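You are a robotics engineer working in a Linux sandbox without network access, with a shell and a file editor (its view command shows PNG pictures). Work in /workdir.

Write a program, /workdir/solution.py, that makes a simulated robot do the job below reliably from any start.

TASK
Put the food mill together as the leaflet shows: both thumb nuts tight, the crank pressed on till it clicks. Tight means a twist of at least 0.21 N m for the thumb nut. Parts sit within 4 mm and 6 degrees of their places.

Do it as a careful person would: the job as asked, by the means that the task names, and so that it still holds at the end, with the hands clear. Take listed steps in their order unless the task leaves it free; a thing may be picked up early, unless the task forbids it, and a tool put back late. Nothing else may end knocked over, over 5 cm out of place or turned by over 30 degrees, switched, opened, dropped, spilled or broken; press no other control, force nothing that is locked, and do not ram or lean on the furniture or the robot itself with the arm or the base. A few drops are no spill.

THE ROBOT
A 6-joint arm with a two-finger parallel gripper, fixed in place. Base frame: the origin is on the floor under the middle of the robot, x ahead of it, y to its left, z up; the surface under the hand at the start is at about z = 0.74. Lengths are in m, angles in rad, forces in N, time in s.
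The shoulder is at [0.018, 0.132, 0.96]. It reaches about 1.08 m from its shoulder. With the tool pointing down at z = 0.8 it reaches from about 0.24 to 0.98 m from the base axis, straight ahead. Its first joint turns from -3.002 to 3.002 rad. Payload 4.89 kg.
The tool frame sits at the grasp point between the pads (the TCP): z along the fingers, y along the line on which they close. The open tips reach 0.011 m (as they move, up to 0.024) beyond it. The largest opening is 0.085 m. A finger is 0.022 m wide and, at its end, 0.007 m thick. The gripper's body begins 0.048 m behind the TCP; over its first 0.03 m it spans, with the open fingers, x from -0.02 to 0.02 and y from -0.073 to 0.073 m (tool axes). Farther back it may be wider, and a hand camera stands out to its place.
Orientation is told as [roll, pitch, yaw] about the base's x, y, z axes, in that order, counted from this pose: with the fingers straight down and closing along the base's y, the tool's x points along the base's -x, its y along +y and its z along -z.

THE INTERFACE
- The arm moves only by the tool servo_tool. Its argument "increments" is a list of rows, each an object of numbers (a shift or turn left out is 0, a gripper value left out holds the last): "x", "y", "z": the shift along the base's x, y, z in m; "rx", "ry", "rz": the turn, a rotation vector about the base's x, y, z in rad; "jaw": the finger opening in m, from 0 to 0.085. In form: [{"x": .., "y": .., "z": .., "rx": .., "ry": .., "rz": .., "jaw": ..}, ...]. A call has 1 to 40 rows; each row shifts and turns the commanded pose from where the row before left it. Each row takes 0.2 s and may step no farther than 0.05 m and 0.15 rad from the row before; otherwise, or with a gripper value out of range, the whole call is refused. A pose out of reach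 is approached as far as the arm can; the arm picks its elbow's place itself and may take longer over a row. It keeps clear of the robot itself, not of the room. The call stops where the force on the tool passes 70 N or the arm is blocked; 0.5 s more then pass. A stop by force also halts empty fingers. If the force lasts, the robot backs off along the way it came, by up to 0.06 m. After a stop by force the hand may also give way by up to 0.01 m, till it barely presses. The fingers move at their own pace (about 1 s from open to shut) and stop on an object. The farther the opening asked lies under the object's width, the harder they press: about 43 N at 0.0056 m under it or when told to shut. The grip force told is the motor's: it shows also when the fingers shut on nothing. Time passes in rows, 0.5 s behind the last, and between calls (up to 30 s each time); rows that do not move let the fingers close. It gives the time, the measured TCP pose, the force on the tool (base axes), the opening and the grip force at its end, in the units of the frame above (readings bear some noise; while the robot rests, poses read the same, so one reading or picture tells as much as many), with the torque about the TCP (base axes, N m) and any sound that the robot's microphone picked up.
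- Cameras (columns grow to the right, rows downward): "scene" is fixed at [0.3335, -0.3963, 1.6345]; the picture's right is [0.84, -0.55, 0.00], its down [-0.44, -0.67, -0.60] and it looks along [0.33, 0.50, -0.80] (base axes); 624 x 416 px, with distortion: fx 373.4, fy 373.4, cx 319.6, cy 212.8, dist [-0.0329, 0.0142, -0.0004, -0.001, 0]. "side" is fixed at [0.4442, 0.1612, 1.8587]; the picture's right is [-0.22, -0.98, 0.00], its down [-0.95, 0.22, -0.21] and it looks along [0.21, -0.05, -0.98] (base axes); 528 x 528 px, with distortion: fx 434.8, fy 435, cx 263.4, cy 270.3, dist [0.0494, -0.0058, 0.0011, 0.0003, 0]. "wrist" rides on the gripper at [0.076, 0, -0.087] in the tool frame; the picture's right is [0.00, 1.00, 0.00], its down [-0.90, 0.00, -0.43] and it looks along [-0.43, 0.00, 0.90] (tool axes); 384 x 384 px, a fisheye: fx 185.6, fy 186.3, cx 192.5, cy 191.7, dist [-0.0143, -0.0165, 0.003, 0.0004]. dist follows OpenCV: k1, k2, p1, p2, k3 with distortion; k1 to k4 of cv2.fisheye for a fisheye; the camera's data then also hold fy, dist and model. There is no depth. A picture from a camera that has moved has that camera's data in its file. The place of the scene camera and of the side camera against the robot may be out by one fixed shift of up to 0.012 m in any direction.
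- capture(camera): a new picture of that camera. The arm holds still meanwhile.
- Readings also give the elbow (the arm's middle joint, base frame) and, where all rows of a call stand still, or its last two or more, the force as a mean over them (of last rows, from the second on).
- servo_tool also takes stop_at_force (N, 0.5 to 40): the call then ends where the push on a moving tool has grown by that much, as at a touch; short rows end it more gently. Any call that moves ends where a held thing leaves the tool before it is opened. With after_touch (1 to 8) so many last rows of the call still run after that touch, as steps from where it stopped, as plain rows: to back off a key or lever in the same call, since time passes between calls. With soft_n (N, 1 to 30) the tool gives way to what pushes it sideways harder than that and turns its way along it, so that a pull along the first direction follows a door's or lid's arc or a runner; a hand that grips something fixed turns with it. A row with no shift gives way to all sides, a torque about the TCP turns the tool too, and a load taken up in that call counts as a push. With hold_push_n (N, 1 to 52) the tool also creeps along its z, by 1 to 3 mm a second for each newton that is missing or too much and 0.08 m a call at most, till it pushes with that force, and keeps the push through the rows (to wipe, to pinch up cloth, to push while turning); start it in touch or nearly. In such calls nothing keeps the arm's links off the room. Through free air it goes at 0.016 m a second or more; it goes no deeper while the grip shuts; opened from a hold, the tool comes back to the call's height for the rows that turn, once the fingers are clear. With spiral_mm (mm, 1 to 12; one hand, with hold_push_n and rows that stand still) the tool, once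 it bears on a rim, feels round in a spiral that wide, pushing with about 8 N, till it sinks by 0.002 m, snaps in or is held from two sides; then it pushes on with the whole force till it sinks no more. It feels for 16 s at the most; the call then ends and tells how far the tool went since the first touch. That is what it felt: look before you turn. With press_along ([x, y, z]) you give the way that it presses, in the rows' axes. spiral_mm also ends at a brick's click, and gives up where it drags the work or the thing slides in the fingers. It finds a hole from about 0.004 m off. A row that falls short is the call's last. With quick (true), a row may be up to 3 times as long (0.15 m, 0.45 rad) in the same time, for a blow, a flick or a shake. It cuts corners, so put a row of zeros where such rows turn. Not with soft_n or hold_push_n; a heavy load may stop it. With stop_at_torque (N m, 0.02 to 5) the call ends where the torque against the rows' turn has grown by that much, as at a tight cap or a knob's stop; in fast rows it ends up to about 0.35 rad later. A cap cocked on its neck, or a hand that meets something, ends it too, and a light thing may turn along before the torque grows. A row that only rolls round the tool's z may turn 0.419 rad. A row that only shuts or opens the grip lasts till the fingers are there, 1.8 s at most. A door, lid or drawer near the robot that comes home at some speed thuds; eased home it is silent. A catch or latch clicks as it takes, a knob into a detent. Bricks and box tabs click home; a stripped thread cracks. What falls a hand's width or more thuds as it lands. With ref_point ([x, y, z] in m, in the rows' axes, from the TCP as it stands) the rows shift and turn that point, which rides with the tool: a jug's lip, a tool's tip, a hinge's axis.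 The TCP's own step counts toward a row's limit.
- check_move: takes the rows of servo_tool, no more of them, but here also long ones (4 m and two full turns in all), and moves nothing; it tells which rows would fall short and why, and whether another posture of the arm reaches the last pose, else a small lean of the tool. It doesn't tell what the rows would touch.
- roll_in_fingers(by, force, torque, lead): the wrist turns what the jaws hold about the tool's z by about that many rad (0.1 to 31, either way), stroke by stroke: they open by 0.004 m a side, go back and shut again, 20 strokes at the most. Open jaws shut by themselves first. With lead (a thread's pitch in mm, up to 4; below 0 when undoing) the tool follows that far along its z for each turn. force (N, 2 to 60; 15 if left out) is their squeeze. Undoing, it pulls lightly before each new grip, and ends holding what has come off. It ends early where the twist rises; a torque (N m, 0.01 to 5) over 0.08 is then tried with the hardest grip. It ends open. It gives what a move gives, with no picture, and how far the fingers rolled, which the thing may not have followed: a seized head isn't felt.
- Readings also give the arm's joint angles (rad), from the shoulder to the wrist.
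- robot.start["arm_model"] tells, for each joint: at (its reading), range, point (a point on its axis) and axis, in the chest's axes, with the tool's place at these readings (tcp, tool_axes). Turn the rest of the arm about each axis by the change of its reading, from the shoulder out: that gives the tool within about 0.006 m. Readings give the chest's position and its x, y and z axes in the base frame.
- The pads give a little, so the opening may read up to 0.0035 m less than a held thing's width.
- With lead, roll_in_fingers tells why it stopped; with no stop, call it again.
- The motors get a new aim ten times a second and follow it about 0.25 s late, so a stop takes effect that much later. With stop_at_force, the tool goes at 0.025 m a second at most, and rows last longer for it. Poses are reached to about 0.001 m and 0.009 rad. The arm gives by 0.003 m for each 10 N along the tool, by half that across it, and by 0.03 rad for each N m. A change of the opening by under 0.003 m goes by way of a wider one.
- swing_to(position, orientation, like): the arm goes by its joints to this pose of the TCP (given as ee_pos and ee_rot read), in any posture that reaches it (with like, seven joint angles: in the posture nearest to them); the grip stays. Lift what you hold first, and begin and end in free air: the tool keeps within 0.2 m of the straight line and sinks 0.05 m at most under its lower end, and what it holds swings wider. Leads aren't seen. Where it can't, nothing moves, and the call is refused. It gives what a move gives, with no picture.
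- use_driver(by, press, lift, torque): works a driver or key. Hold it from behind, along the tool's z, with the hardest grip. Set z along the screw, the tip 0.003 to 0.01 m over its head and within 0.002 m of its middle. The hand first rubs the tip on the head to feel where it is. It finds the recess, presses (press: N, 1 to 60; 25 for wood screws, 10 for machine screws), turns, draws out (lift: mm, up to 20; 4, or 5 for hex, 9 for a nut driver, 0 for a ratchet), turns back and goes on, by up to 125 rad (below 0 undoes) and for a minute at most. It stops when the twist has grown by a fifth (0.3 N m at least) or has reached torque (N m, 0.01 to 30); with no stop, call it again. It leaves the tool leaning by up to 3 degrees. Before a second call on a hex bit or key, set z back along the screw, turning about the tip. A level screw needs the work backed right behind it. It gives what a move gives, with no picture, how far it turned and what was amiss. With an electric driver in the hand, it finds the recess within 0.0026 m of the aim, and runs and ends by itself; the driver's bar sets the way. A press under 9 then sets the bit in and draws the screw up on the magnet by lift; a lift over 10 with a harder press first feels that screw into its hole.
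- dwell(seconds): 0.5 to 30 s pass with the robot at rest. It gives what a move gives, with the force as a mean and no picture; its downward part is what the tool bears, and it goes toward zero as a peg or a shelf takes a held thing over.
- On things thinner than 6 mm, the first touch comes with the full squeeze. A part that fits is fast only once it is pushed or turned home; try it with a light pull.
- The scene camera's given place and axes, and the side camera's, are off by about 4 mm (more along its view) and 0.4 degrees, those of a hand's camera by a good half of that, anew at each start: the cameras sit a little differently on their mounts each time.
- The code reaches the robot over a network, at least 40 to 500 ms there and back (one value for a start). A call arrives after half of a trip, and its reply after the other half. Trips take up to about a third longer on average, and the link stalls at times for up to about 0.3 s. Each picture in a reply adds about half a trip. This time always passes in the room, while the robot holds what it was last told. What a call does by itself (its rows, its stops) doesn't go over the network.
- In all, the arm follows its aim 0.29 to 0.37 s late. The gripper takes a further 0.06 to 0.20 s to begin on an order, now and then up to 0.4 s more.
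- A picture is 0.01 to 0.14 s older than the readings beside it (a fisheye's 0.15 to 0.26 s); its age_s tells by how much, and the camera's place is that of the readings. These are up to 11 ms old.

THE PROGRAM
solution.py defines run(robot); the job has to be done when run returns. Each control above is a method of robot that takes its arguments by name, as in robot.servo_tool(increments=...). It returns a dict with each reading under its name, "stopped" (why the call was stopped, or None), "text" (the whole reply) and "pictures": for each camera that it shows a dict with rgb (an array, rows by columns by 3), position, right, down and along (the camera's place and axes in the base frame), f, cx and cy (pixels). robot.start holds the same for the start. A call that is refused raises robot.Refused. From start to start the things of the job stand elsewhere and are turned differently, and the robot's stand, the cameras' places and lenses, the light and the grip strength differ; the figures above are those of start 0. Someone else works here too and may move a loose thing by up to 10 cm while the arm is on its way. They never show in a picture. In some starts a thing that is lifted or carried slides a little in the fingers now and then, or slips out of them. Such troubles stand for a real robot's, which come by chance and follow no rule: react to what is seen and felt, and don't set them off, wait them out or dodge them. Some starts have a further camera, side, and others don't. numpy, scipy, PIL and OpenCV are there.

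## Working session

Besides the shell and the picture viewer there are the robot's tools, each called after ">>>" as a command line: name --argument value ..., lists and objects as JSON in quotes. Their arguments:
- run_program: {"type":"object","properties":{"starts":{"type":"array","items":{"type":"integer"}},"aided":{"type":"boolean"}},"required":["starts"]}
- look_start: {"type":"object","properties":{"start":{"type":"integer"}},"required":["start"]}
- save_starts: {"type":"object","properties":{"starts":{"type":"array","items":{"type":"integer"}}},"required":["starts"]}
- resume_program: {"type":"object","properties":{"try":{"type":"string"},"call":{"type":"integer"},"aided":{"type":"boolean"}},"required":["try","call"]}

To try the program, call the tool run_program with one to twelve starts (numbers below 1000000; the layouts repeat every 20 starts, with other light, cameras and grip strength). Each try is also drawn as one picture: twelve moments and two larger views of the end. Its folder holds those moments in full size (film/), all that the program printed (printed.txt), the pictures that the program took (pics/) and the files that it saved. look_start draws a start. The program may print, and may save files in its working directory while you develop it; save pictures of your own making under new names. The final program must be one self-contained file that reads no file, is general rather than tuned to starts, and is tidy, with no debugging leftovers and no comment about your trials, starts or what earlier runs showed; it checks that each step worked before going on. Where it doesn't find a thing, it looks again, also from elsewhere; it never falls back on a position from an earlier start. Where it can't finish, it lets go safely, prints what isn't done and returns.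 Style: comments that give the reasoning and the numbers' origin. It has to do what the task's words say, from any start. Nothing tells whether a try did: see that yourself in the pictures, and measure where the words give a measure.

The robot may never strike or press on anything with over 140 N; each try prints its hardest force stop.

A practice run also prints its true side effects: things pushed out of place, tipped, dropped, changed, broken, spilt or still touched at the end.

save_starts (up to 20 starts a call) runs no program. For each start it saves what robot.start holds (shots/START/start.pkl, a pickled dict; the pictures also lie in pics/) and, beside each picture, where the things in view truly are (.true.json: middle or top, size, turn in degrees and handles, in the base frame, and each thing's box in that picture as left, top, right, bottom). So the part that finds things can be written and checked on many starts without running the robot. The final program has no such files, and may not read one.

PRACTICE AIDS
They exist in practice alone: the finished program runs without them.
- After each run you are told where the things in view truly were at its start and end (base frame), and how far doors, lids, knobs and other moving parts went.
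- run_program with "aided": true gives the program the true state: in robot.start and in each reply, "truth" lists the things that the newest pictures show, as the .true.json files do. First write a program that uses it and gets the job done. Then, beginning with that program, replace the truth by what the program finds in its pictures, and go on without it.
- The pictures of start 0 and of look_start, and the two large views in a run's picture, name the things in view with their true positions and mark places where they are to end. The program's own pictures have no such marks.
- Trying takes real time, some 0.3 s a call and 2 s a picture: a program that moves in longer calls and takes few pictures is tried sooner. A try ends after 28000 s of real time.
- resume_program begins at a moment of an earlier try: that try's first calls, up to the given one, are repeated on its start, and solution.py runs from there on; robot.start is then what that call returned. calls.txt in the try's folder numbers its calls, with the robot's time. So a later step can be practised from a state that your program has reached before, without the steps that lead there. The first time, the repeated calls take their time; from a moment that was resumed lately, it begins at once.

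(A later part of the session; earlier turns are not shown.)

View /workdir/v/a.png

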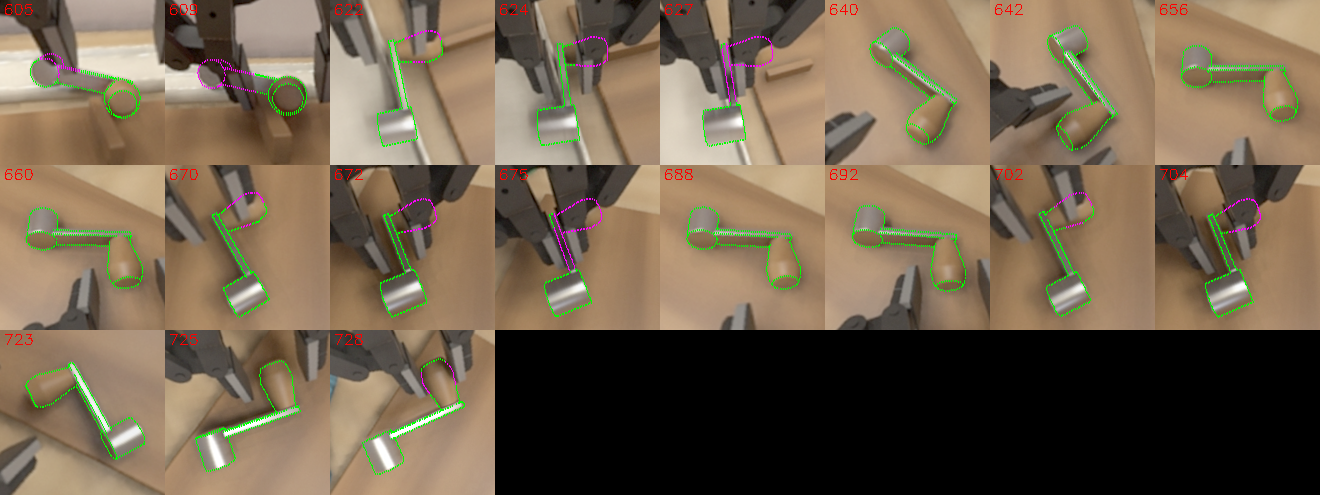

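```bash
cd /workdir && wc -l src/*.py && cat dev/build.sh && cat src/80_job.py
```

```text
   82 src/00_head.py
  184 src/10_shape.py
  202 src/20_parts.py
  325 src/30_view.py
  169 src/50_arm.py
  170 src/60_bench.py
  207 src/65_eyes.py
  187 src/70_hands.py
  326 src/80_job.py
 1852 total
#!/bin/bash
# build.sh [extra python line]
cd /workdir; (cat src/*.py dev/spy.py; echo "$1") > solution.py; python3 -m py_compile solution.py && echo built


# -------------------------------------------------------------- assembling

# The studs are M8.
PITCH = 1.25
# Twists: the task's; that plus twice the scatter of a mean of six readings; and where to stop, to spare the thread.
TIGHT, SURELY_TIGHT, FIRM = 0.21, 0.28, 0.45


class Seat:
    """Where a part belongs on the stand, and how it gets there (all given in mm).

    gates are the (hole, thing, peg) triples that must meet on the way: a hole is a
    point of the part, a peg one of the other thing, and play the room between them.
    A part that is fastened stops proud of its place till then. One that is not
    guided could lie off the middle. shove is a last push along the stand.
    """

    def __init__(self, middle, gates=(), play=1.0, yaws=range(0, 360, 20), guided=True, fasten=None, proud=0, shove=0):
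        self.middle, self.play, self.proud, self.shove = np.multiply(middle, MM), play * MM, proud * MM, shove * MM
        self.places = [pose(self.middle, turn(Z * yaw * DEG)) for yaw in yaws]
        self.gates = [(np.multiply(hole, MM), thing, np.multiply(peg, MM)) for hole, thing, peg in gates]
        self.guided, self.fasten = guided, fasten


class Job(Hands):
    """Puts the parts on the stand."""

    def seats(self):
        """The seats in the leaflet's order. The heights are those of the parts stacked on the stand's plate."""
        _, _, disc, rotor = self.parts[:4]
        origin, posts, lengthwise = (0, 0, 0), (-POST_X, POST_X), (0, 180)
        shaft = [(origin, rotor, (0, 0, SHAFT_TOP))]

        def studs(height):
            return [((x, 0, height), self.mill, (x, 0, STUD_TOP)) for x in posts]

        return [Seat((0, 0, 14), guided=False),
                Seat((0, 0, 70), studs(EAR_HEIGHT), yaws=lengthwise),
                Seat((0, 0, 74.5), guided=False),
                Seat((0, 0, 79), [(origin, disc, (0, 0, BOSS_TOP))], 0.8, guided=False),
                # The crank's weight will lean the shaft toward its knob, so the bar's play is taken up the other way.
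                Seat((0, 0, 135), shaft + studs(0), yaws=lengthwise, shove=-3),
                *(Seat((x, 0, 145), [(origin, self.mill, (x, 0, STUD_TOP))], 0.7, fasten=self.tighten, proud=7.5)
                  for x in posts),
                Seat((0, 0, 164.5), shaft, 0.8, (0,), fasten=self.press, proud=4)]

    def places(self, seat):
        return [self.mill.at @ place for place in seat.places]

    def on_seat(self, part, seat, proud):
        """Whether a part sits in its place, or up to proud over it, with some of the task's 4 mm and 6 degrees to spare."""
        off = apply(inverse(self.mill.at), part.at[:3, 3]) - seat.middle
        # The lean of a part as small as a nut can't be told so closely; its stud keeps it upright.
        upright = tilt_of(part.at) < max(4.5 * DEG, 3 * MM / part.shape.radius)
        return upright and norm(off[:2]) < (3.8 if seat.guided else 2.8) * MM and -3 * MM < off[2] < proud + 3 * MM

    def fetch(self, part, seat, views):
        """Picks a part up so that it can be put on.

        Where that is awkward, it is first stood up on a free spot, or laid on its side, or at
        least moved there. Each such detour counts as much as a very tight grasp, and more each time.
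        """
        for detour in (5, 10, 20):
            options, aside = self.grasps_for(part), None
            cost, grasp = self.best_grasp(part, options, self.places(seat), np.inf)
            for how, extra in ((UPRIGHT, detour), (ON_ITS_SIDE, detour), (AS_IT_LIES, 3 * detour)):
                cost, better = self.best_grasp(part, options, self.spare_places(part, how), cost - extra)
                if better:
                    grasp, aside = better, how
            if grasp is None:
                break
            self.pick(part, grasp, views)
            if aside is None:
                return
            self.put_aside(aside)
            views = self.locate(part)
        raise Setback(f'the {part.name} cannot be gripped as it lies')

    def sight_mill(self, views):
        """Corrects the place of the mill; looks for it if it has been moved."""
        mill = self.mill
        at = fit(mill.shape, mill.at, self.screened(views, mill, mill.centre), (3, 2, 1.5, 1, 1), SLIDING, 900)
        old, new = (edge_agreement(mill.shape, tried, views, 900) for tried in (mill.at, at))
        note('  mill', len(views), (1e3 * (at[:3, 3] - mill.at[:3, 3])).round(1), round(heading((at @ inverse(mill.at))[:3, 0]) / DEG, 2), 'edge %.2f from %.2f' % (new, old), mark(mill, at, self))
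        if new < PRESENT:
            self.locate(mill)
            raise Setback('the stand was not where it had been')
        # A single picture, half filled by the hand's load, is followed only as far as it matches better.
        mill.at = at if len(views) > 1 else between(mill.at, at, np.clip(3 * (1 - old / new), 0, 1))

    def pairs(self, seat, place):
        """The holes, and the pegs that meet them, in the frame of the part at its place."""
        holes = np.array([hole for hole, _, _ in seat.gates])
        pegs = np.array([apply(inverse(place) @ self.mill.at @ thing.seated, peg) for _, thing, peg in seat.gates])
        return holes[abs(holes[:, 0] - pegs[:, :1]).argmin(1)], pegs

    def bring(self, seat):
        """Carries the part over the mill, and down to 9 mm over the first thing it will meet. Gives its place."""
        part, mill = self.held, self.mill
        _, place = self.best_place(part, self.places(seat), self.hold, self.grasp.opening)
        if place is None:
            self.put_aside()
            raise Setback(f'the {part.name} had to be gripped anew')
        low = 9 * MM
        if seat.gates:
            holes, pegs = self.pairs(seat, place)
            low += (pegs - holes)[:, 2].max()
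        high = max(low + 0.02, mill.skin[:, 2].max() + HEADROOM - place[2, 3])
        on_mill = inverse(mill.at) @ place
        self.travel(raised(place, high) @ inverse(self.hold))
        self.sight_mill([self.regard()])
        if not self.arm.feel(raised(mill.at @ on_mill, low) @ inverse(self.hold), 4, 0.03):
            raise Setback(f'the {part.name} met something over its place')
        self.sight_mill([self.regard()])
        return mill.at @ on_mill

    def thread(self, seat, place):
        """Feels the holes over their pegs, with light touches from above.

        Many guesses are kept of what the pictures got wrong (x, y, yaw). Each touch
        rules some out, and the next try suits the most that are left. A part with
        two outer holes is held 2 degrees aslant, so that they go on one by one.
        """
        arm = self.arm
        holes, pegs = self.pairs(seat, place)
        middle, long = holes.mean(0), len(holes) > 1
        slant = pose(middle) @ spin(Y * 2 * DEG * np.sign(self.hold[0, 0]) * long) @ pose(-middle)
        heights = (pegs - apply(slant, holes))[:, 2]
        order = np.argsort(-heights)
        holes, pegs, heights = holes[order], pegs[order], heights[order]
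        # The robot's own spiral comes last, as its 8 N can drag the stand, and only
        # for a part that is held at its hole: any other would be levered out of true.
        spiral = norm(holes - self.grasp.tips).max() < 0.02

        guesses = np.random.default_rng(0).standard_t(4, (2000, 3)) * (0.7 * MM, 0.7 * MM, 0.4 * DEG * long)
        guesses[0] = 0
        errors = guesses[:, None, :2] + guesses[:, None, 2:] * np.cross(Z, holes)[:, :2]
        suits = np.float32(norm(errors[:400, None] - errors).max(-1) < seat.play)
        odds, guess, gate = np.ones(len(guesses)), guesses[0], 0
        for touch in range(8 if spiral else 25):
            shift = (pegs[gate] - holes[gate])[:2] - guess[:2]
            hand = place @ pose((*shift, 0), turn(-Z * guess[2])) @ slant @ inverse(self.hold)
            arm.move(raised(hand, heights[gate] + 3 * MM), 0.01, rest=REST)
            if not arm.feel(raised(hand, heights[-1] - 8 * MM), 4 if spiral else 2, MM) and spiral and touch > 3:
                arm.follow([], rest=3, hold_push_n=5, spiral_mm=4, press_along=[0, 0, -1])
                arm.reset_aim()
            self.regard()
            misses = apply(inverse(place) @ arm.pose @ self.hold, holes) - pegs
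            note('  peck', (1e3 * misses).round(1).tolist(), (1e3 * guess).round(1))
            if misses[:, 2].max() < -5 * MM:
                arm.move(arm.aim @ self.hold @ inverse(slant) @ inverse(self.hold), MM)
                return
            gate = abs(misses[:, 2]).argmin()
            inside = norm(misses[:, :2] + errors) < seat.play
            odds *= np.where(inside[:, gate], 0.15, 1)
            if long and gate == len(holes) - 1:
                odds *= np.where(inside[:, gate - 1], 1, 0.3)
            guess = guesses[(suits @ odds).argmax()]
        raise Setback(f'the {self.held.name} did not go on')

    def lower(self, seat, place):
        """Lowers the part till it bears in its place."""
        arm = self.arm

        def off():
            return (arm.pose @ self.hold - place)[:3, 3]

        for force in range(3, 10):
            arm.feel(raised(arm.aim, -off()[2] - 4 * MM), force, 1.5 * MM)
            self.regard()
            note('  down', (1e3 * off()).round(1), round(tilt_of(arm.pose @ self.hold) / DEG, 1), arm.force, arm.torque)
            if off()[2] < seat.proud + force * MM:
                break
            # It binds on a peg: the hand gives way about as far as the arm and the pads are bent.
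            arm.move(nudged(arm.aim, arm.aim[:3, 3], np.r_[0.25 * MM * arm.force[:2], MM, 0, 0, 0.03 * arm.torque[2]]))
        else:
            raise Setback(f'the {self.held.name} does not go down')
        for _ in range(4):
            if seat.guided or norm(off()[:2]) < 0.8 * MM:
                break
            arm.feel(pose((place - arm.aim @ self.hold)[:3, 3] * (1, 1, 0) + Z * 0.3 * MM) @ arm.aim, 3)
            note('  centre', (1e3 * off()).round(1))
        if seat.shove:
            arm.move(raised(arm.aim, 1.5 * MM))
            arm.feel(pose(self.mill.at[:3, 0] * seat.shove) @ arm.aim, 2, 0.3 * MM)
            note('  shove', (1e3 * self.mill.at[:3, :3].T @ off()).round(1), arm.force)
            arm.feel(raised(arm.aim, -3 * MM), 2, 0.5 * MM)

    def inspect(self, part, seat, proud):
        """Checks by sight, with the hand away, that the part sits in its place."""
        views = self.views_round(part.centre, part.shape.radius)
        self.sight_mill(views)
        at = fit(part.shape, part.at, self.screened(views, part, part.centre))
        note('PLACED', part.name, (1e3 * apply(inverse(self.mill.at), at[:3, 3])).round(1), round(tilt_of(at) / DEG, 1), 'edge %.2f' % edge_agreement(part.shape, at, views), mark(part, at, self))
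        if edge_agreement(part.shape, at, views) < LIKELY:
            raise Setback(f'the {part.name} is not where it was put')
        part.at = at
        if not self.on_seat(part, seat, proud):
            raise Setback(f'the {part.name} does not sit right')

    def reach_over(self, point, opening):
        """Brings the upright fingers over a point, with room to roll. Gives the pose with their tips at it."""
        points = self.obstacles()
        hands = [self.arm.upright(point + Z * tip_reach(opening), yaw * DEG) for yaw in range(-90, 91, 30)]
        hand = min(hands, key=lambda hand: self.effort(
            [raised(hand, 0.02) @ spin(Z * roll) for roll in (0, -1, 1)], opening, points))
        self.travel(raised(hand, 0.03), jaw=opening)
        return hand

    def draw_up(self):
        """One slow stroke with the hardest grip, over two of the nut's flats. Gives the greatest twist that it bore.

        Gripping pads make the torque flutter by 0.08 N m, so only means of six readings count.
        """
        arm, twists, greatest = self.arm, [], 0
        arm.move(arm.aim @ spin(Z * -0.7), rest=REST)
        idle = np.mean([arm.twist(0) for _ in range(4)])
        arm.grip(0)
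        while len(twists) < 48 and greatest < FIRM:
            twists.append(arm.twist(0.03) - idle)
            greatest = max(greatest, sum(twists[-6:]) / 6)
        arm.grip(0.04)
        note('  twist', round(greatest, 2), len(twists), round(idle, 2), (100 * np.array(twists)).round().astype(int))
        return greatest

    def tighten(self, nut, seat):
        """Spins the nut down, two turns at a time, then draws it up and measures its twist.

        The robot's own stop can come from a single flutter, so it only tells when to begin with that.
        """
        # The tips start 5.5 mm over the bar, and follow the thread down by 2.5 mm.
        arm, hand = self.arm, self.reach_over(apply(self.mill.at, seat.middle + Z * 5.5 * MM), 0.04)
        twists = [0]
        for _ in range(10):
            if not arm.feel(hand, 5, 0.03):
                raise Setback(f'the fingers met something at the {nut.name}')
            if twists[-1] < TIGHT and arm.roll(4 * np.pi, force=15, torque=TIGHT, lead=PITCH):
                continue
            arm.move(hand)
            twists.append(self.draw_up())
            # A weak grip slips short of the firm twist; a second stroke then gives all that it can.
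            if twists[-1] >= FIRM or min(twists[-2:]) > SURELY_TIGHT:
                print(f'The {nut.name} bears {max(twists):.2f} N m.')
                arm.move(raised(arm.aim, 0.04))
                return
        raise Setback(f'the {nut.name} does not get tight')

    def press(self, crank, _seat):
        """Presses on the crank's hub with the shut finger tips, harder each time, till its click is heard."""
        hand = self.reach_over(apply(crank.at, Z * HUB_TOP * MM), 0)
        for force in (15, 25, 40):
            self.arm.feel(raised(hand, -0.04), force, 2 * MM)
            self.arm.move(raised(hand, 0.02))
            if 'snap' in self.arm.sounds or 'click' in self.arm.sounds:
                return
        raise Setback('the crank does not click')

    def put_on(self, part, seat):
        """Takes one part from wherever it is to its place, and makes it a piece of the mill."""
        if not self.held:
            views = self.locate(part)
            if not self.on_seat(part, seat, seat.proud):
                self.fetch(part, seat, views)
        if self.held:
            place = self.bring(seat)
            if seat.gates:
                self.thread(seat, place)
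            self.lower(seat, place)
            self.let_go()
            self.inspect(part, seat, seat.proud)
        if seat.fasten:
            seat.fasten(part, seat)
            part.at = raised(part.at, apply(self.mill.at, seat.middle)[2] - part.at[2, 3])
            self.inspect(part, seat, 0)
        part.seated, part.at = inverse(self.mill.at) @ part.at, None
        self.mill.shape = joined([(self.mill.shape, pose()), (part.shape, part.seated)])

    def persist(self, step, attempts):
        """Tries a step, which is told the number of the attempt, till it works."""
        for attempt in range(attempts):
            try:
                return step(attempt)
            except (Setback, self.arm.robot.Refused) as setback:
                print(f'Setback: {setback}.')
                self.back_off()
        raise Setback(f'{attempts} attempts have failed')

    def assemble(self):
        self.persist(lambda _: self.take_stock(), 3)
        for part, seat in zip(self.parts, self.seats()):
            def step(attempt):
                if self.held and attempt % 3 == 2:
                    self.put_aside()
                self.put_on(part, seat)

            self.arm.sounds = ''
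            note('PART', part.name, dump(self))
            self.persist(step, 12)
            print(f'The {part.name} is on.')

    def withdraw(self):
        """Sets down whatever is in the fingers, and takes the hand up and away from the work."""
        try:
            if self.held:
                self.put_aside()
            if self.mill.at is not None:
                spots = apply(self.table, [(-0.4, y, self.level + OVERVIEW + 0.05) for y in (-0.3, 0.3)])
                self.look_from([self.arm.upright(spots[norm(spots - self.mill.centre).argmax()])])
        except Setback as setback:
            print(f'The hand could not be taken away: {setback}.')
            if self.held:
                self.arm.feel(raised(self.arm.aim, -CEILING), 3)
                self.let_go()


def run(robot):
    job = Job(robot)
    try:
        job.assemble()
        print('The food mill is together: both thumb nuts are tight and the crank has clicked on.')
    except Setback as setback:
        left = ', '.join(part.name for part in job.parts if part.seated is None)
        print(f'Given up, as {setback}. Not done: {left}.')
    job.withdraw()
```

```bash
cd /workdir && cat src/70_hands.py
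```

```text
# ---------------------------------------------------------------- handling

# The last stretch to a part, which is gone slowly and ends at a touch.
HOVER = 0.055
STEEPEST = 65 * DEG
UPRIGHT, ON_ITS_SIDE, AS_IT_LIES = range(3)


class Hands(Eyes):
    """Picks parts up and sets them down."""

    def __init__(self, robot):
        super().__init__(robot)
        self.grasp = self.picked_at = None

    def crowding(self, hand, opening):
        """A cost for fingers at a board, a peg or the dish. It bars nothing, as a slow touch does no harm."""
        near = self.fittings[norm(self.fittings - hand[:3, 3]) < 0.08]
        return 3 * np.clip(0.7 - room_round(hand, opening, near) / (3 * MM), 0, 1.5)

    def effort(self, hands, opening, points):
        """A cost for passing through these poses: tight gaps, a lean and a wound-up wrist count against them."""
        room, lean = 1.0, angle_between(hands[0][:3, 2], -Z)
        for hand in hands:
            room = min(room, self.clearance(hand, opening, points)) if lean < STEEPEST else 0
            if room < 1 * MM:
                return np.inf
        return 0.015 / (room + 0.002) + self.crowding(hands[0], opening) + lean + 0.3 * abs(self.arm.solve(hands[0])[5])

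    def grasps_for(self, part):
        """The (cost, grasp) pairs that can be reached where the part lies, the best first."""
        points, options = self.obstacles(), []
        misses = [miss @ spin(Z * flip) for miss in part.misses for flip in (0, np.pi)]
        for grasp in part.kind.grasps:
            hand = part.at @ grasp.hand
            cost = self.effort([hand @ pose(Z * -back) for back in (0, 0.03, HOVER)], grasp.opening, points)
            if cost < np.inf:
                # Whatever stopped the fingers once would stop a like grasp too.
                cost += sum(3 * np.exp(-norm(np.divide(gap(hand, miss), (0.04, 0.7))) ** 2) for miss in misses)
                options.append((cost + grasp.cost + self.crowding(hand, grasp.width), grasp))
        return sorted(options, key=lambda option: option[0])

    def best_place(self, part, places, hold, opening, limit=np.inf):
        """The least cost under the limit, and its place (else None), for setting down a part held thus."""
        points, best = self.obstacles(but=part), (limit, None)
        for place in places:
            hand = place @ inverse(hold)
            if angle_between(hand[:3, 2], -Z) < best[0]:
                way = [hand, hand @ pose(Z * -HOVER), raised(hand, 0.04), raised(hand, 0.08)]
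                best = min(best, (self.effort(way, opening, points), place), key=lambda option: option[0])
        return best

    def best_grasp(self, part, options, places, least):
        """The cost, and the grasp (None if none costs under least), that best suits one of the places too."""
        best = None
        for cost, grasp in options:
            more, place = self.best_place(part, places, inverse(grasp.hand), grasp.opening, least - cost)
            if place is not None:
                least, best = cost + more, grasp
        note('  grasp', least, best and part.kind.grasps.index(best), best and round(angle_between((part.at @ best.hand)[:3, 2], -Z) / DEG))
        return least, best

    def attitudes(self, part, spot, how):
        """Rotations for a part on a spot. On its side, its top must not point away, or no hand could lean to it."""
        if how == UPRIGHT:
            return part.kind.standing
        if how == AS_IT_LIES:
            return lying((0, 0, 12)) @ part.at[:3, :3]
        rolled = turn(Y * 90 * DEG) @ lying((0, 0, 12))
        heights = np.ptp(part.shape.corners @ rolled[:, 2].T, axis=0)
        return [turn(Z * (heading(self.arm.base - spot) + off * DEG)) @ flat
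                for off in (0, -45, 45, -90, 90) for flat in rolled[heights < heights.min() + 2 * MM]]

    def spare_places(self, part, how):
        """Poses for a part on the flat spots where nothing lies now."""
        shape, points, places = part.shape, self.obstacles(but=part), []
        for spot, radius in self.free_spots:
            if shape.radius < radius and norm((points - spot)[:, :2]).min() > shape.radius + 0.02:
                for rotation in self.attitudes(part, spot, how):
                    # A leaning finger may touch down up to 4 mm before the part does.
                    foot = rotation @ shape.centre * (1, 1, 0) + Z * ((shape.corners @ rotation[2]).min() - 4 * MM)
                    places.append(pose(spot - foot, rotation))
        return places

    def recheck(self, part, views):
        """Adds a picture from where the hand is, which must still show the part in its place."""
        views += self.screened([self.look()], part, part.centre)
        at = fit(part.shape, part.at, views, (2, 1.5, 1, 1))
        note('  hover', at[:3, 3], round(tilt_of(at) / DEG, 1), round(edge_agreement(part.shape, at, views[-1:]), 2), mark(part, at, self))
        if edge_agreement(part.shape, at, views[-1:]) < PRESENT:
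            raise Setback(f'the {part.name} is no longer where it was')
        part.at = at

    def pick(self, part, grasp, views):
        arm, self.grasp = self.arm, grasp
        self.travel(part.at @ grasp.hand @ pose(Z * -HOVER), jaw=grasp.opening)
        part.misses.append(part.at @ grasp.hand)
        self.recheck(part, views)
        hand = part.at @ grasp.hand
        if not arm.feel(hand, 4, 0.03):
            arm.move(arm.aim @ pose(Z * -1.2 * MM), rest=REST)
        self.recheck(part, views)
        # A shallow grip is put up with only when others have failed.
        if gap(arm.aim, hand)[0] > min(1 + 2 * len(part.misses), 8) * MM:
            raise Setback(f'the fingers met something at the {part.name}')
        arm.grip(0)
        self.held, self.hold, self.picked_at = part, inverse(arm.pose) @ part.at, arm.aim
        self.hold[1, 3] -= apply(self.hold, grasp.tips)[1]
        self.check_grip()
        arm.feel(raised(arm.aim, 0.035), 12)
        if gap(arm.aim, self.picked_at)[0] < 0.01:
            self.let_go()
            raise Setback(f'the {part.name} does not lift')
        self.regard()
        part.misses.clear()
        # Short of a board, a place where a large part stood level will do.
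        if len(self.free_spots) < 3 and part.kind in (BOWL, HOPPER, DISC) and tilt_of(part.at) < 3 * DEG:
            self.free_spots.append((part.at[:3, 3], part.shape.radius))

    def gripping(self):
        """Whether the opening suits the held part; the pads give by up to 3.5 mm."""
        return abs(self.arm.opening - self.grasp.width) < min(4 * MM, 0.65 * self.grasp.width)

    def check_grip(self):
        if not self.gripping():
            raise Setback(f'the {self.held.name} is not in the fingers as it should be')

    def regard(self):
        """Measures how the part sits in the fingers, and gives the picture."""
        self.check_grip()
        view, shape, hand = self.look(), self.held.shape, self.arm.pose
        count, pivot = int(np.clip(5 * shape.radius / MM, 90, 600)), hand @ pose(Z * 0.015)
        before = hand @ self.hold

        def merit(at):
            # One picture leaves some freedom; the part is taken to have moved no more than it shows.
            moved = inverse(pivot) @ at @ inverse(before) @ pivot
            doubt = norm(moved[:3, 3] * (20, 20, 10)) + 0.6 * gap(pose(), moved)[1]
            return edge_agreement(shape, at, [view], count) - min(0.15, doubt)

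        def fitted(at):
            return fit(shape, at, [view], (4, 3, 2, 2, 1.5, 1, 1), PINCHED, count, pivot)

        def best_of(slides):
            fits = [fitted(pivot @ pose((x * MM, 0, z * MM), turn(Y * angle * DEG)) @ inverse(pivot) @ before)
                    for x, z, angle in slides]
            return max(before, *fits, key=merit)

        down_x, _, down_z = -hand[2, :3]
        best = best_of([(0, 0, -3), (0, 0, 3)] + [(way * down_x, way * down_z, 0) for way in (0, 4, 8, 12)])
        wide = merit(best) < SURE
        if merit(best) < SURE:
            far = best_of(itertools.product((-6, 0, 6), (-3, 2, 7), (-24, -16, -9, -4, 0, 4, 9, 16, 24)))
            best = max(best, fitted(far), key=merit)
        note('  hold', (1e3 * apply(inverse(pivot) @ best @ inverse(before), pivot[:3, 3])).round(1), (hand[:3, :3].T @ turn_vector(best[:3, :3] @ before[:3, :3].T) / DEG).round(1), 'edge %.2f -> %.2f' % (merit(before), edge_agreement(shape, best, [view], count)), 'WIDE' * int(wide), mark(self.held, best, self))
        self.hold = inverse(hand) @ best
        view.load = [(shape, best)]
        return view

    def let_go(self):
        arm, part = self.arm, self.held
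        part.at, self.held = arm.pose @ self.hold, None
        arm.grip(self.grasp.opening)
        arm.feel(arm.aim @ pose(Z * -0.045), 8, 0.03)

    def put_aside(self, how=UPRIGHT):
        """Sets the held part on a free spot, or else puts it back where it was taken from."""
        part, hand = self.held, self.picked_at
        _, place = self.best_place(part, self.spare_places(part, how), self.hold, self.grasp.opening)
        if place is not None:
            hand = place @ inverse(self.hold)
        self.travel(raised(hand, 0.035))
        self.check_grip()
        self.arm.feel(raised(hand, -0.015), 3, 2 * MM)
        self.let_go()

    def back_off(self):
        """After a setback: notes where a lost part should lie, and draws the hand clear."""
        arm, part = self.arm, self.held
        arm.follow([], rest=2 * REST)
        if part and not self.gripping():
            part.at, self.held = arm.pose @ self.hold, None
            part.at = raised(part.at, self.level - part.skin[:, 2].min())
            arm.grip(max(self.grasp.opening, arm.opening + 0.01))
        arm.feel(raised(arm.aim, HOVER) if self.held else arm.aim @ pose(Z * -HOVER), 12, 0.03)
```

```bash
cd /workdir && cat src/00_head.py src/20_parts.py
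```

```text
"""Puts the food mill together in the leaflet's order.

Every part has a small solid model. It is found by matching the model's outline
and colours in pictures of the hand camera, gripped, measured again in the
fingers, set in its place by touch, and then checked by sight and by feel.

Poses are 4 x 4 matrices in the base frame. Units are m, rad, N and s, except
in the models, which are drawn in mm.
"""
import itertools

import cv2
import numpy as np
from scipy import ndimage
from scipy.spatial import cKDTree
from scipy.spatial.transform import Rotation

MM = 0.001
DEG = np.pi / 180
X, Y, Z = np.eye(3)


# ---------------------------------------------------------------- geometry

def turn(vector):
    return cv2.Rodrigues(np.asarray(vector, float))[0]


def turn_vector(rotation):
    return Rotation.from_matrix(rotation).as_rotvec()


def unit(v):
    v = np.asarray(v, float)
    return v / (np.linalg.norm(v, axis=-1, keepdims=True) + 1e-12)


def norm(v):
    return np.linalg.norm(v, axis=-1)


def angle_between(a, b):
    return np.arctan2(norm(np.cross(a, b)), np.dot(a, b))


def swing(a, b):
    """The shortest rotation that takes direction a to direction b."""
    return turn(unit(np.cross(a, b)) * angle_between(a, b))


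def pose(position=(0, 0, 0), rotation=np.eye(3)):
    matrix = np.eye(4)
    matrix[:3, :3], matrix[:3, 3] = rotation, position
    return matrix


def spin(vector):
    return pose(rotation=turn(vector))


def inverse(matrix):
    return pose(-matrix[:3, :3].T @ matrix[:3, 3], matrix[:3, :3].T)


def apply(matrix, points):
    return np.asarray(points) @ matrix[:3, :3].T + matrix[:3, 3]


def raised(matrix, height):
    return pose(Z * height) @ matrix


def heading(v):
    return np.arctan2(v[1], v[0])


def tilt_of(matrix):
    return angle_between(matrix[:3, 2], Z)


FINGERS_DOWN = turn(Y * np.pi)


# The sizes are measured on close pictures of the parts. Rounded edges are drawn
# sharp, half a millimetre inside, which is where they show. Each origin is the
# middle of the part's underside.
POST_X, STUD_TOP, RING_TOP, BOSS_TOP, SHAFT_TOP, EAR_HEIGHT, HUB_TOP = 90, 166, 17.5, 18, 99, 61, 22.8


def stand_pieces():
    pieces = [block((-114.5, 114.5), (-74.6, 74.6), (2, 13), RED),
              lathe([(42.4, 14), (42.4, RING_TOP), (38.5, RING_TOP), (38.5, 14), (38.49, 14)], RED, 48)]
    for x in (-POST_X, POST_X):
        pieces += [lathe([(13.6, 13), (8.9, 26), (8.9, 130), (0, 130)], RED, 24, x),
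                   lathe([(3.9, 130), (3.9, 164.5), (2.4, STUD_TOP), (0, STUD_TOP)], STEEL, 16, x)]
    return pieces


def bowl_pieces():
    return [lathe([(0, 0), (34.1, 0), (36.5, 7.5), (43.3, 12), (50.6, 17.7), (55.3, 24.2), (58.3, 36),
                   (60.5, 47), (62.4, 50.4), (58.4, 51.7), (56.5, 46), (54.6, 36), (52, 25),
                   (41, 14), (30, 8), (0, 8)], CREAM, 40)]


def hopper_pieces():
    pieces = [lathe([(40.1, 3), (40.1, 0), (49.7, 0), (49.7, 11.3), (66.6, 64.8), (66.4, 65.4), (65.8, 65.8),
                     (65.1, 65.8), (64.3, 65.4), (63.9, 64.8), (47.5, 11.3), (47.5, 3.9), (40.1, 3.9), (40.1, 3)],
                    ANY, 48)]
    for side in (-1, 1):
        pieces += [block(sorted((side * 66, side * 104.5)), (-13.6, 13.6), (EAR_HEIGHT, 65.2), STEEL),
                   hole(5.2, EAR_HEIGHT, 65.2, STEEL, side * POST_X)]
    return pieces


def disc_pieces():
    return [cylinder(44.5, 0, 2.8, STEEL, sides=48),
            lathe([(10.01, 2.8), (10, 2.8), (10, BOSS_TOP), (4.5, BOSS_TOP), (4.5, 2.8)], BLACK, 24)]


def rotor_pieces():
    pieces = [lathe([(0, 0), (4, 0), (4, 13), (11.8, 13), (11.8, 26), (5, 26), (5, 97.2),
                     (3.4, SHAFT_TOP), (0, SHAFT_TOP)], STEEL, 24)]
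    for start in (0, 180):
        # A blade climbs 22.8 mm over 150 degrees; its end rings shrink to a point to close it.
        shares = np.r_[0, np.linspace(0, 1, 6), 1]
        rings = np.array([[turn(Z * (start + 150 * s) * DEG) @ (r, 0, 0.8 + 22.8 * s + h)
                           for r, h in ((12, 0), (12, 1.5), (41.1, 1.5), (41.1, 0))] for s in shares])
        rings[0], rings[-1] = rings[0].mean(0), rings[-1].mean(0)
        pieces.append((rings, ANY))
    return pieces


def bar_pieces():
    return [block((-104.6, 104.6), (-13.6, 13.6), (0.5, 9.7), RED), hole(6.1, 0.5, 9.7, RED, 0),
            hole(5, 0.5, 9.7, RED, -POST_X), hole(5, 0.5, 9.7, RED, POST_X)]


def nut_pieces():
    """Drawn round: its ten flats depart from that by under half a millimetre."""
    return [lathe([(4.6, 5), (13.8, 5), (13.8, 17), (4.6, 17), (4.6, 5)], BLACK),
            lathe([(4.6, 5), (4.6, 0), (9.3, 0), (9.3, 5)], BLACK)]


def crank_pieces():
    return [lathe([(5.5, 15), (5.5, 0), (10.9, 0), (10.9, HUB_TOP), (0, HUB_TOP)], STEEL, 24),
            block((8, 65.4), (-6.3, 6.3), (17, 20.9), STEEL),
            lathe([(7.2, 20.9), (11.9, 45), (10.7, 51.5), (8.7, 55.4), (0, 55.8)], WOOD, 24, 58)]


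def leaflet_pieces():
    """A card 420 mm wide that leans back by 28 degrees, to a height of 265 mm."""
    rings, paint = block((0, 1.5), (-210, 210), (0, 300), CREAM)
    return [(rings @ turn(Y * 28 * DEG).T, paint)]


def peg_pieces():
    """The pegs and rests for the small parts, as they stand on their board."""
    return [lathe([(10.5, 10), (10.5, 28), (4.5, 28), (4.5, 10)], WOOD, 16, 20, 75),
            cylinder(5, 10, 22, WOOD, sides=16, x=45, y=-20), block((30, 60), (-82, -74), (10, 28), WOOD),
            block((100, 150), (-64, -56), (10, 24), WOOD), block((100, 150), (56, 64), (10, 24), WOOD)]


def dish_pieces():
    """A saucer, drawn out to 90 by 290 mm."""
    rings, paint = lathe([(0, 0), (22, 0), (30, 14.5), (27.5, 16), (20, 4), (0.1, 4), (0, 4)], CREAM, 24)
    return [(rings + np.sign(rings) * (15, 115, 0), paint)]


class Grasp:
    """A way to hold a part: where the finger tips end (mm), where they point and along what they close."""

    def __init__(self, tips, pointing, closing, width, play, cost=0.0):
        self.width, self.opening, self.cost = width * MM, (width + 2 * play) * MM, cost
        self.tips = np.multiply(tips, MM)
        self.hand = pose(self.tips - pointing * tip_reach(self.width),
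                         np.column_stack([np.cross(closing, pointing), closing, pointing]))


def rim_grasps(radius, height, slope, width, bearings):
    """One finger inside a flaring wall and one outside, both along the wall."""
    return [Grasp(turn(Z * bearing * DEG) @ (radius, 0, height), -frame[:, 2], side * frame[:, 0], width, 11)
            for bearing in bearings for side in (-1, 1)
            for frame in [turn(Z * bearing * DEG) @ turn(Y * slope * DEG)]]


def pinch_grasps(middle, depth, width, bearings, leans, play=8, cost=0.0):
    """Across an upright piece, the tips depth beyond its middle; the hand may lean about the closing line."""
    grasps = []
    for bearing, lean in itertools.product(bearings, leans):
        closing = turn(Z * bearing * DEG) @ X
        pointing = turn(closing * lean * DEG) @ -Z
        # A leaning finger, 22 mm wide, is drawn back so that its corner goes no lower.
        short = min(11 * abs(np.sin(lean * DEG)), max(depth - 3, 0))
        grasps.append(Grasp(middle + pointing * (depth - short), pointing, closing, width, play,
                            cost + min(abs(lean), 90) / 15))
    return grasps


def flat_grasps(tips, width, bearings, leans=(0,)):
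    """Across a flat piece, from its edge toward -y. They serve to move a part that has fallen over."""
    return [Grasp(turn(Z * bearing * DEG) @ tips, turn(Z * (bearing + lean) * DEG) @ -Y, Z * flip, width, 7)
            for bearing, lean, flip in itertools.product(bearings, leans, (-1, 1))]


def lying(*poses):
    """Rotations of a part from (lean, bearing of its low side, number of headings)."""
    return np.array([turn(Z * 2 * np.pi * k / count) @ turn(turn(Z * bearing * DEG) @ Y * lean * DEG)
                     for lean, bearing, count in poses for k in range(count)])


class Kind:
    """A kind of part: its model, how it may lie (usual, or fallen over) and how to hold it.

    Let go in one of the standing rotations, it settles the right way up.
    """

    def __init__(self, name, pieces, usual, fallen=(), grasps=(), standing=((0, 0, 12),)):
        self.name, self.shape, self.grasps = name, Shape(pieces), grasps
        self.usual, self.anyhow, self.standing = lying(*usual), lying(*usual, *fallen), lying(*standing)

    def odds(self, at):
        """A part is taken to have fallen over only where that matches clearly better."""
        return 1.0 if abs(np.arccos(self.usual[:, 2, 2]) - tilt_of(at)).min() < 15 * DEG else 0.85

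    def lookalikes(self, _at):
        """Other poses that look nearly like this one."""
        return []


class NutKind(Kind):
    """An upturned nut shows every edge of an upright one, and its boss besides.

    Both poses match it alike, so it counts as upturned unless that matches a fifth worse.
    """

    def odds(self, at):
        return 1.1 - 0.1 * at[2, 2]

    def lookalikes(self, at):
        return [at @ pose(Z * 22 * MM, turn(X * np.pi))]


LEANS = (0, -15, 15, -30, 30, -45, 45, -60, 60, -90, 90, -120, 120, -150, 150)
STAND = Kind('stand', stand_pieces(), [(0, 0, 45)])
LEAFLET = Kind('leaflet', leaflet_pieces(), [(0, 0, 144)])
PLANK = Kind('board', [block((-164.5, 164.5), (-139.5, 139.5), (0, 10), WOOD)], [(0, 0, 144)])
DISH = Kind('dish', dish_pieces(), [(0, 0, 45)])
PEGS = Shape(peg_pieces())
BOWL = Kind('bowl', bowl_pieces(), [(0, 0, 1), (8, 0, 8), (15, 0, 16)], [(30, 0, 24)],
            rim_grasps(55.5, 32, 12, 5.5, range(0, 360, 20)))
HOPPER = Kind('hopper', hopper_pieces(), [(0, 0, 45), (10, 0, 48), (10, 90, 48)],
              [(25, b, 48) for b in (30, 90, 150)] + [(72, b, 48) for b in range(45, 136, 15)],
              # With an ear right under the camera, both ears' holes can be seen.
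              [grasp for grasp in rim_grasps(58.3, 42, 17.5, 3.7, [ear + b for ear in (0, 180) for b in (-45, -35, 35, 45)])
               if grasp.hand[0, 0] * grasp.tips[0] > 0])
DISC = Kind('sieve disc', disc_pieces(), [(0, 0, 1), (10, 0, 8), (22, 0, 16)], [(156, 0, 24)],
            pinch_grasps((0, 0, 11.5), 6, 20, range(0, 360, 20), LEANS[:5])
            + flat_grasps((0, 30, 1.4), 3, range(0, 360, 20)),
            [(0, 0, 12)] + [(28, b, 8) for b in range(0, 360, 30)])
ROTOR = Kind('rotor', rotor_pieces(), [(0, 0, 23), (13, 60, 24), (13, 90, 24), (13, 120, 24)],
             [(lean, b, 36) for lean in (35, 112) for b in range(0, 180, 30)],
             pinch_grasps((0, 0, 80), 16, 10, range(0, 360, 20), LEANS[:9], 11)
             + pinch_grasps((0, 0, 56), 16, 10, range(0, 360, 20), LEANS[7:13], 8, cost=2))
BAR = Kind('bridge bar', bar_pieces(), [(0, 0, 45)], [(90, 90, 45), (8, 0, 72)],
           pinch_grasps((0, 0, 5), 8, 28, (-90, 90), LEANS[:5])
           + pinch_grasps((0, 0, 5), 3, 28, (-90, 90), (0,), cost=1) + flat_grasps((0, 3, 5), 10, (0, 180)),
           [(0, 0, 12), (45, 90, 12), (45, -90, 12)])
NUT = NutKind('thumb nut', nut_pieces(), [(0, 0, 1), (20, 0, 8), (47, 0, 16), (90, 0, 24)],
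              [(135, 0, 16), (160, 0, 8), (180, 0, 1)],
              pinch_grasps((0, 0, 11), 7, 27, range(0, 360, 30), LEANS, 6)
              + pinch_grasps((0, 0, 11), 0, 27, range(0, 360, 30), LEANS[:3], 6, cost=2.5)
              # Upturned, its grip lies flat on the table, and the tips must stay higher.
              + pinch_grasps((0, 0, 7), 2.5, 27, range(0, 360, 30), (-150, 150), 6)
              + pinch_grasps((0, 0, 7), 7, 27, range(0, 360, 30), (180,), 6))
CRANK = Kind('crank', crank_pieces(), [(3, 0, 48), (16, 0, 48), (27, 0, 48), (81, 88, 48), (81, -88, 48)],
             [(lean, b, 24) for lean in (45, 75, 105, 135, 165) for b in range(0, 360, 45)],
             pinch_grasps((0, 0, 13), 9, 22, (-90, 90), LEANS[:7], 7)
             + pinch_grasps((0, 0, 13), 0, 22, (-90, 90), LEANS[:5], 7, cost=2)
             + pinch_grasps((26, 0, 19), 6, 12.6, (-90, 90), LEANS[:7], 7, cost=2.5)
             + pinch_grasps((58, 0, 44), 7, 24, range(0, 360, 20), LEANS, 7, cost=3.5)
             # Across the flat of its arm, it can be taken out of a tight spot while it lies on its side.
             + [Grasp((28, 2.5 * side, 19), turn(Z * lean * DEG) @ Y * side, Z * flip, 4, 7)
                for side, flip, lean in itertools.product((-1, 1), (-1, 1), LEANS[:3])], [(16, 0, 12)])
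```

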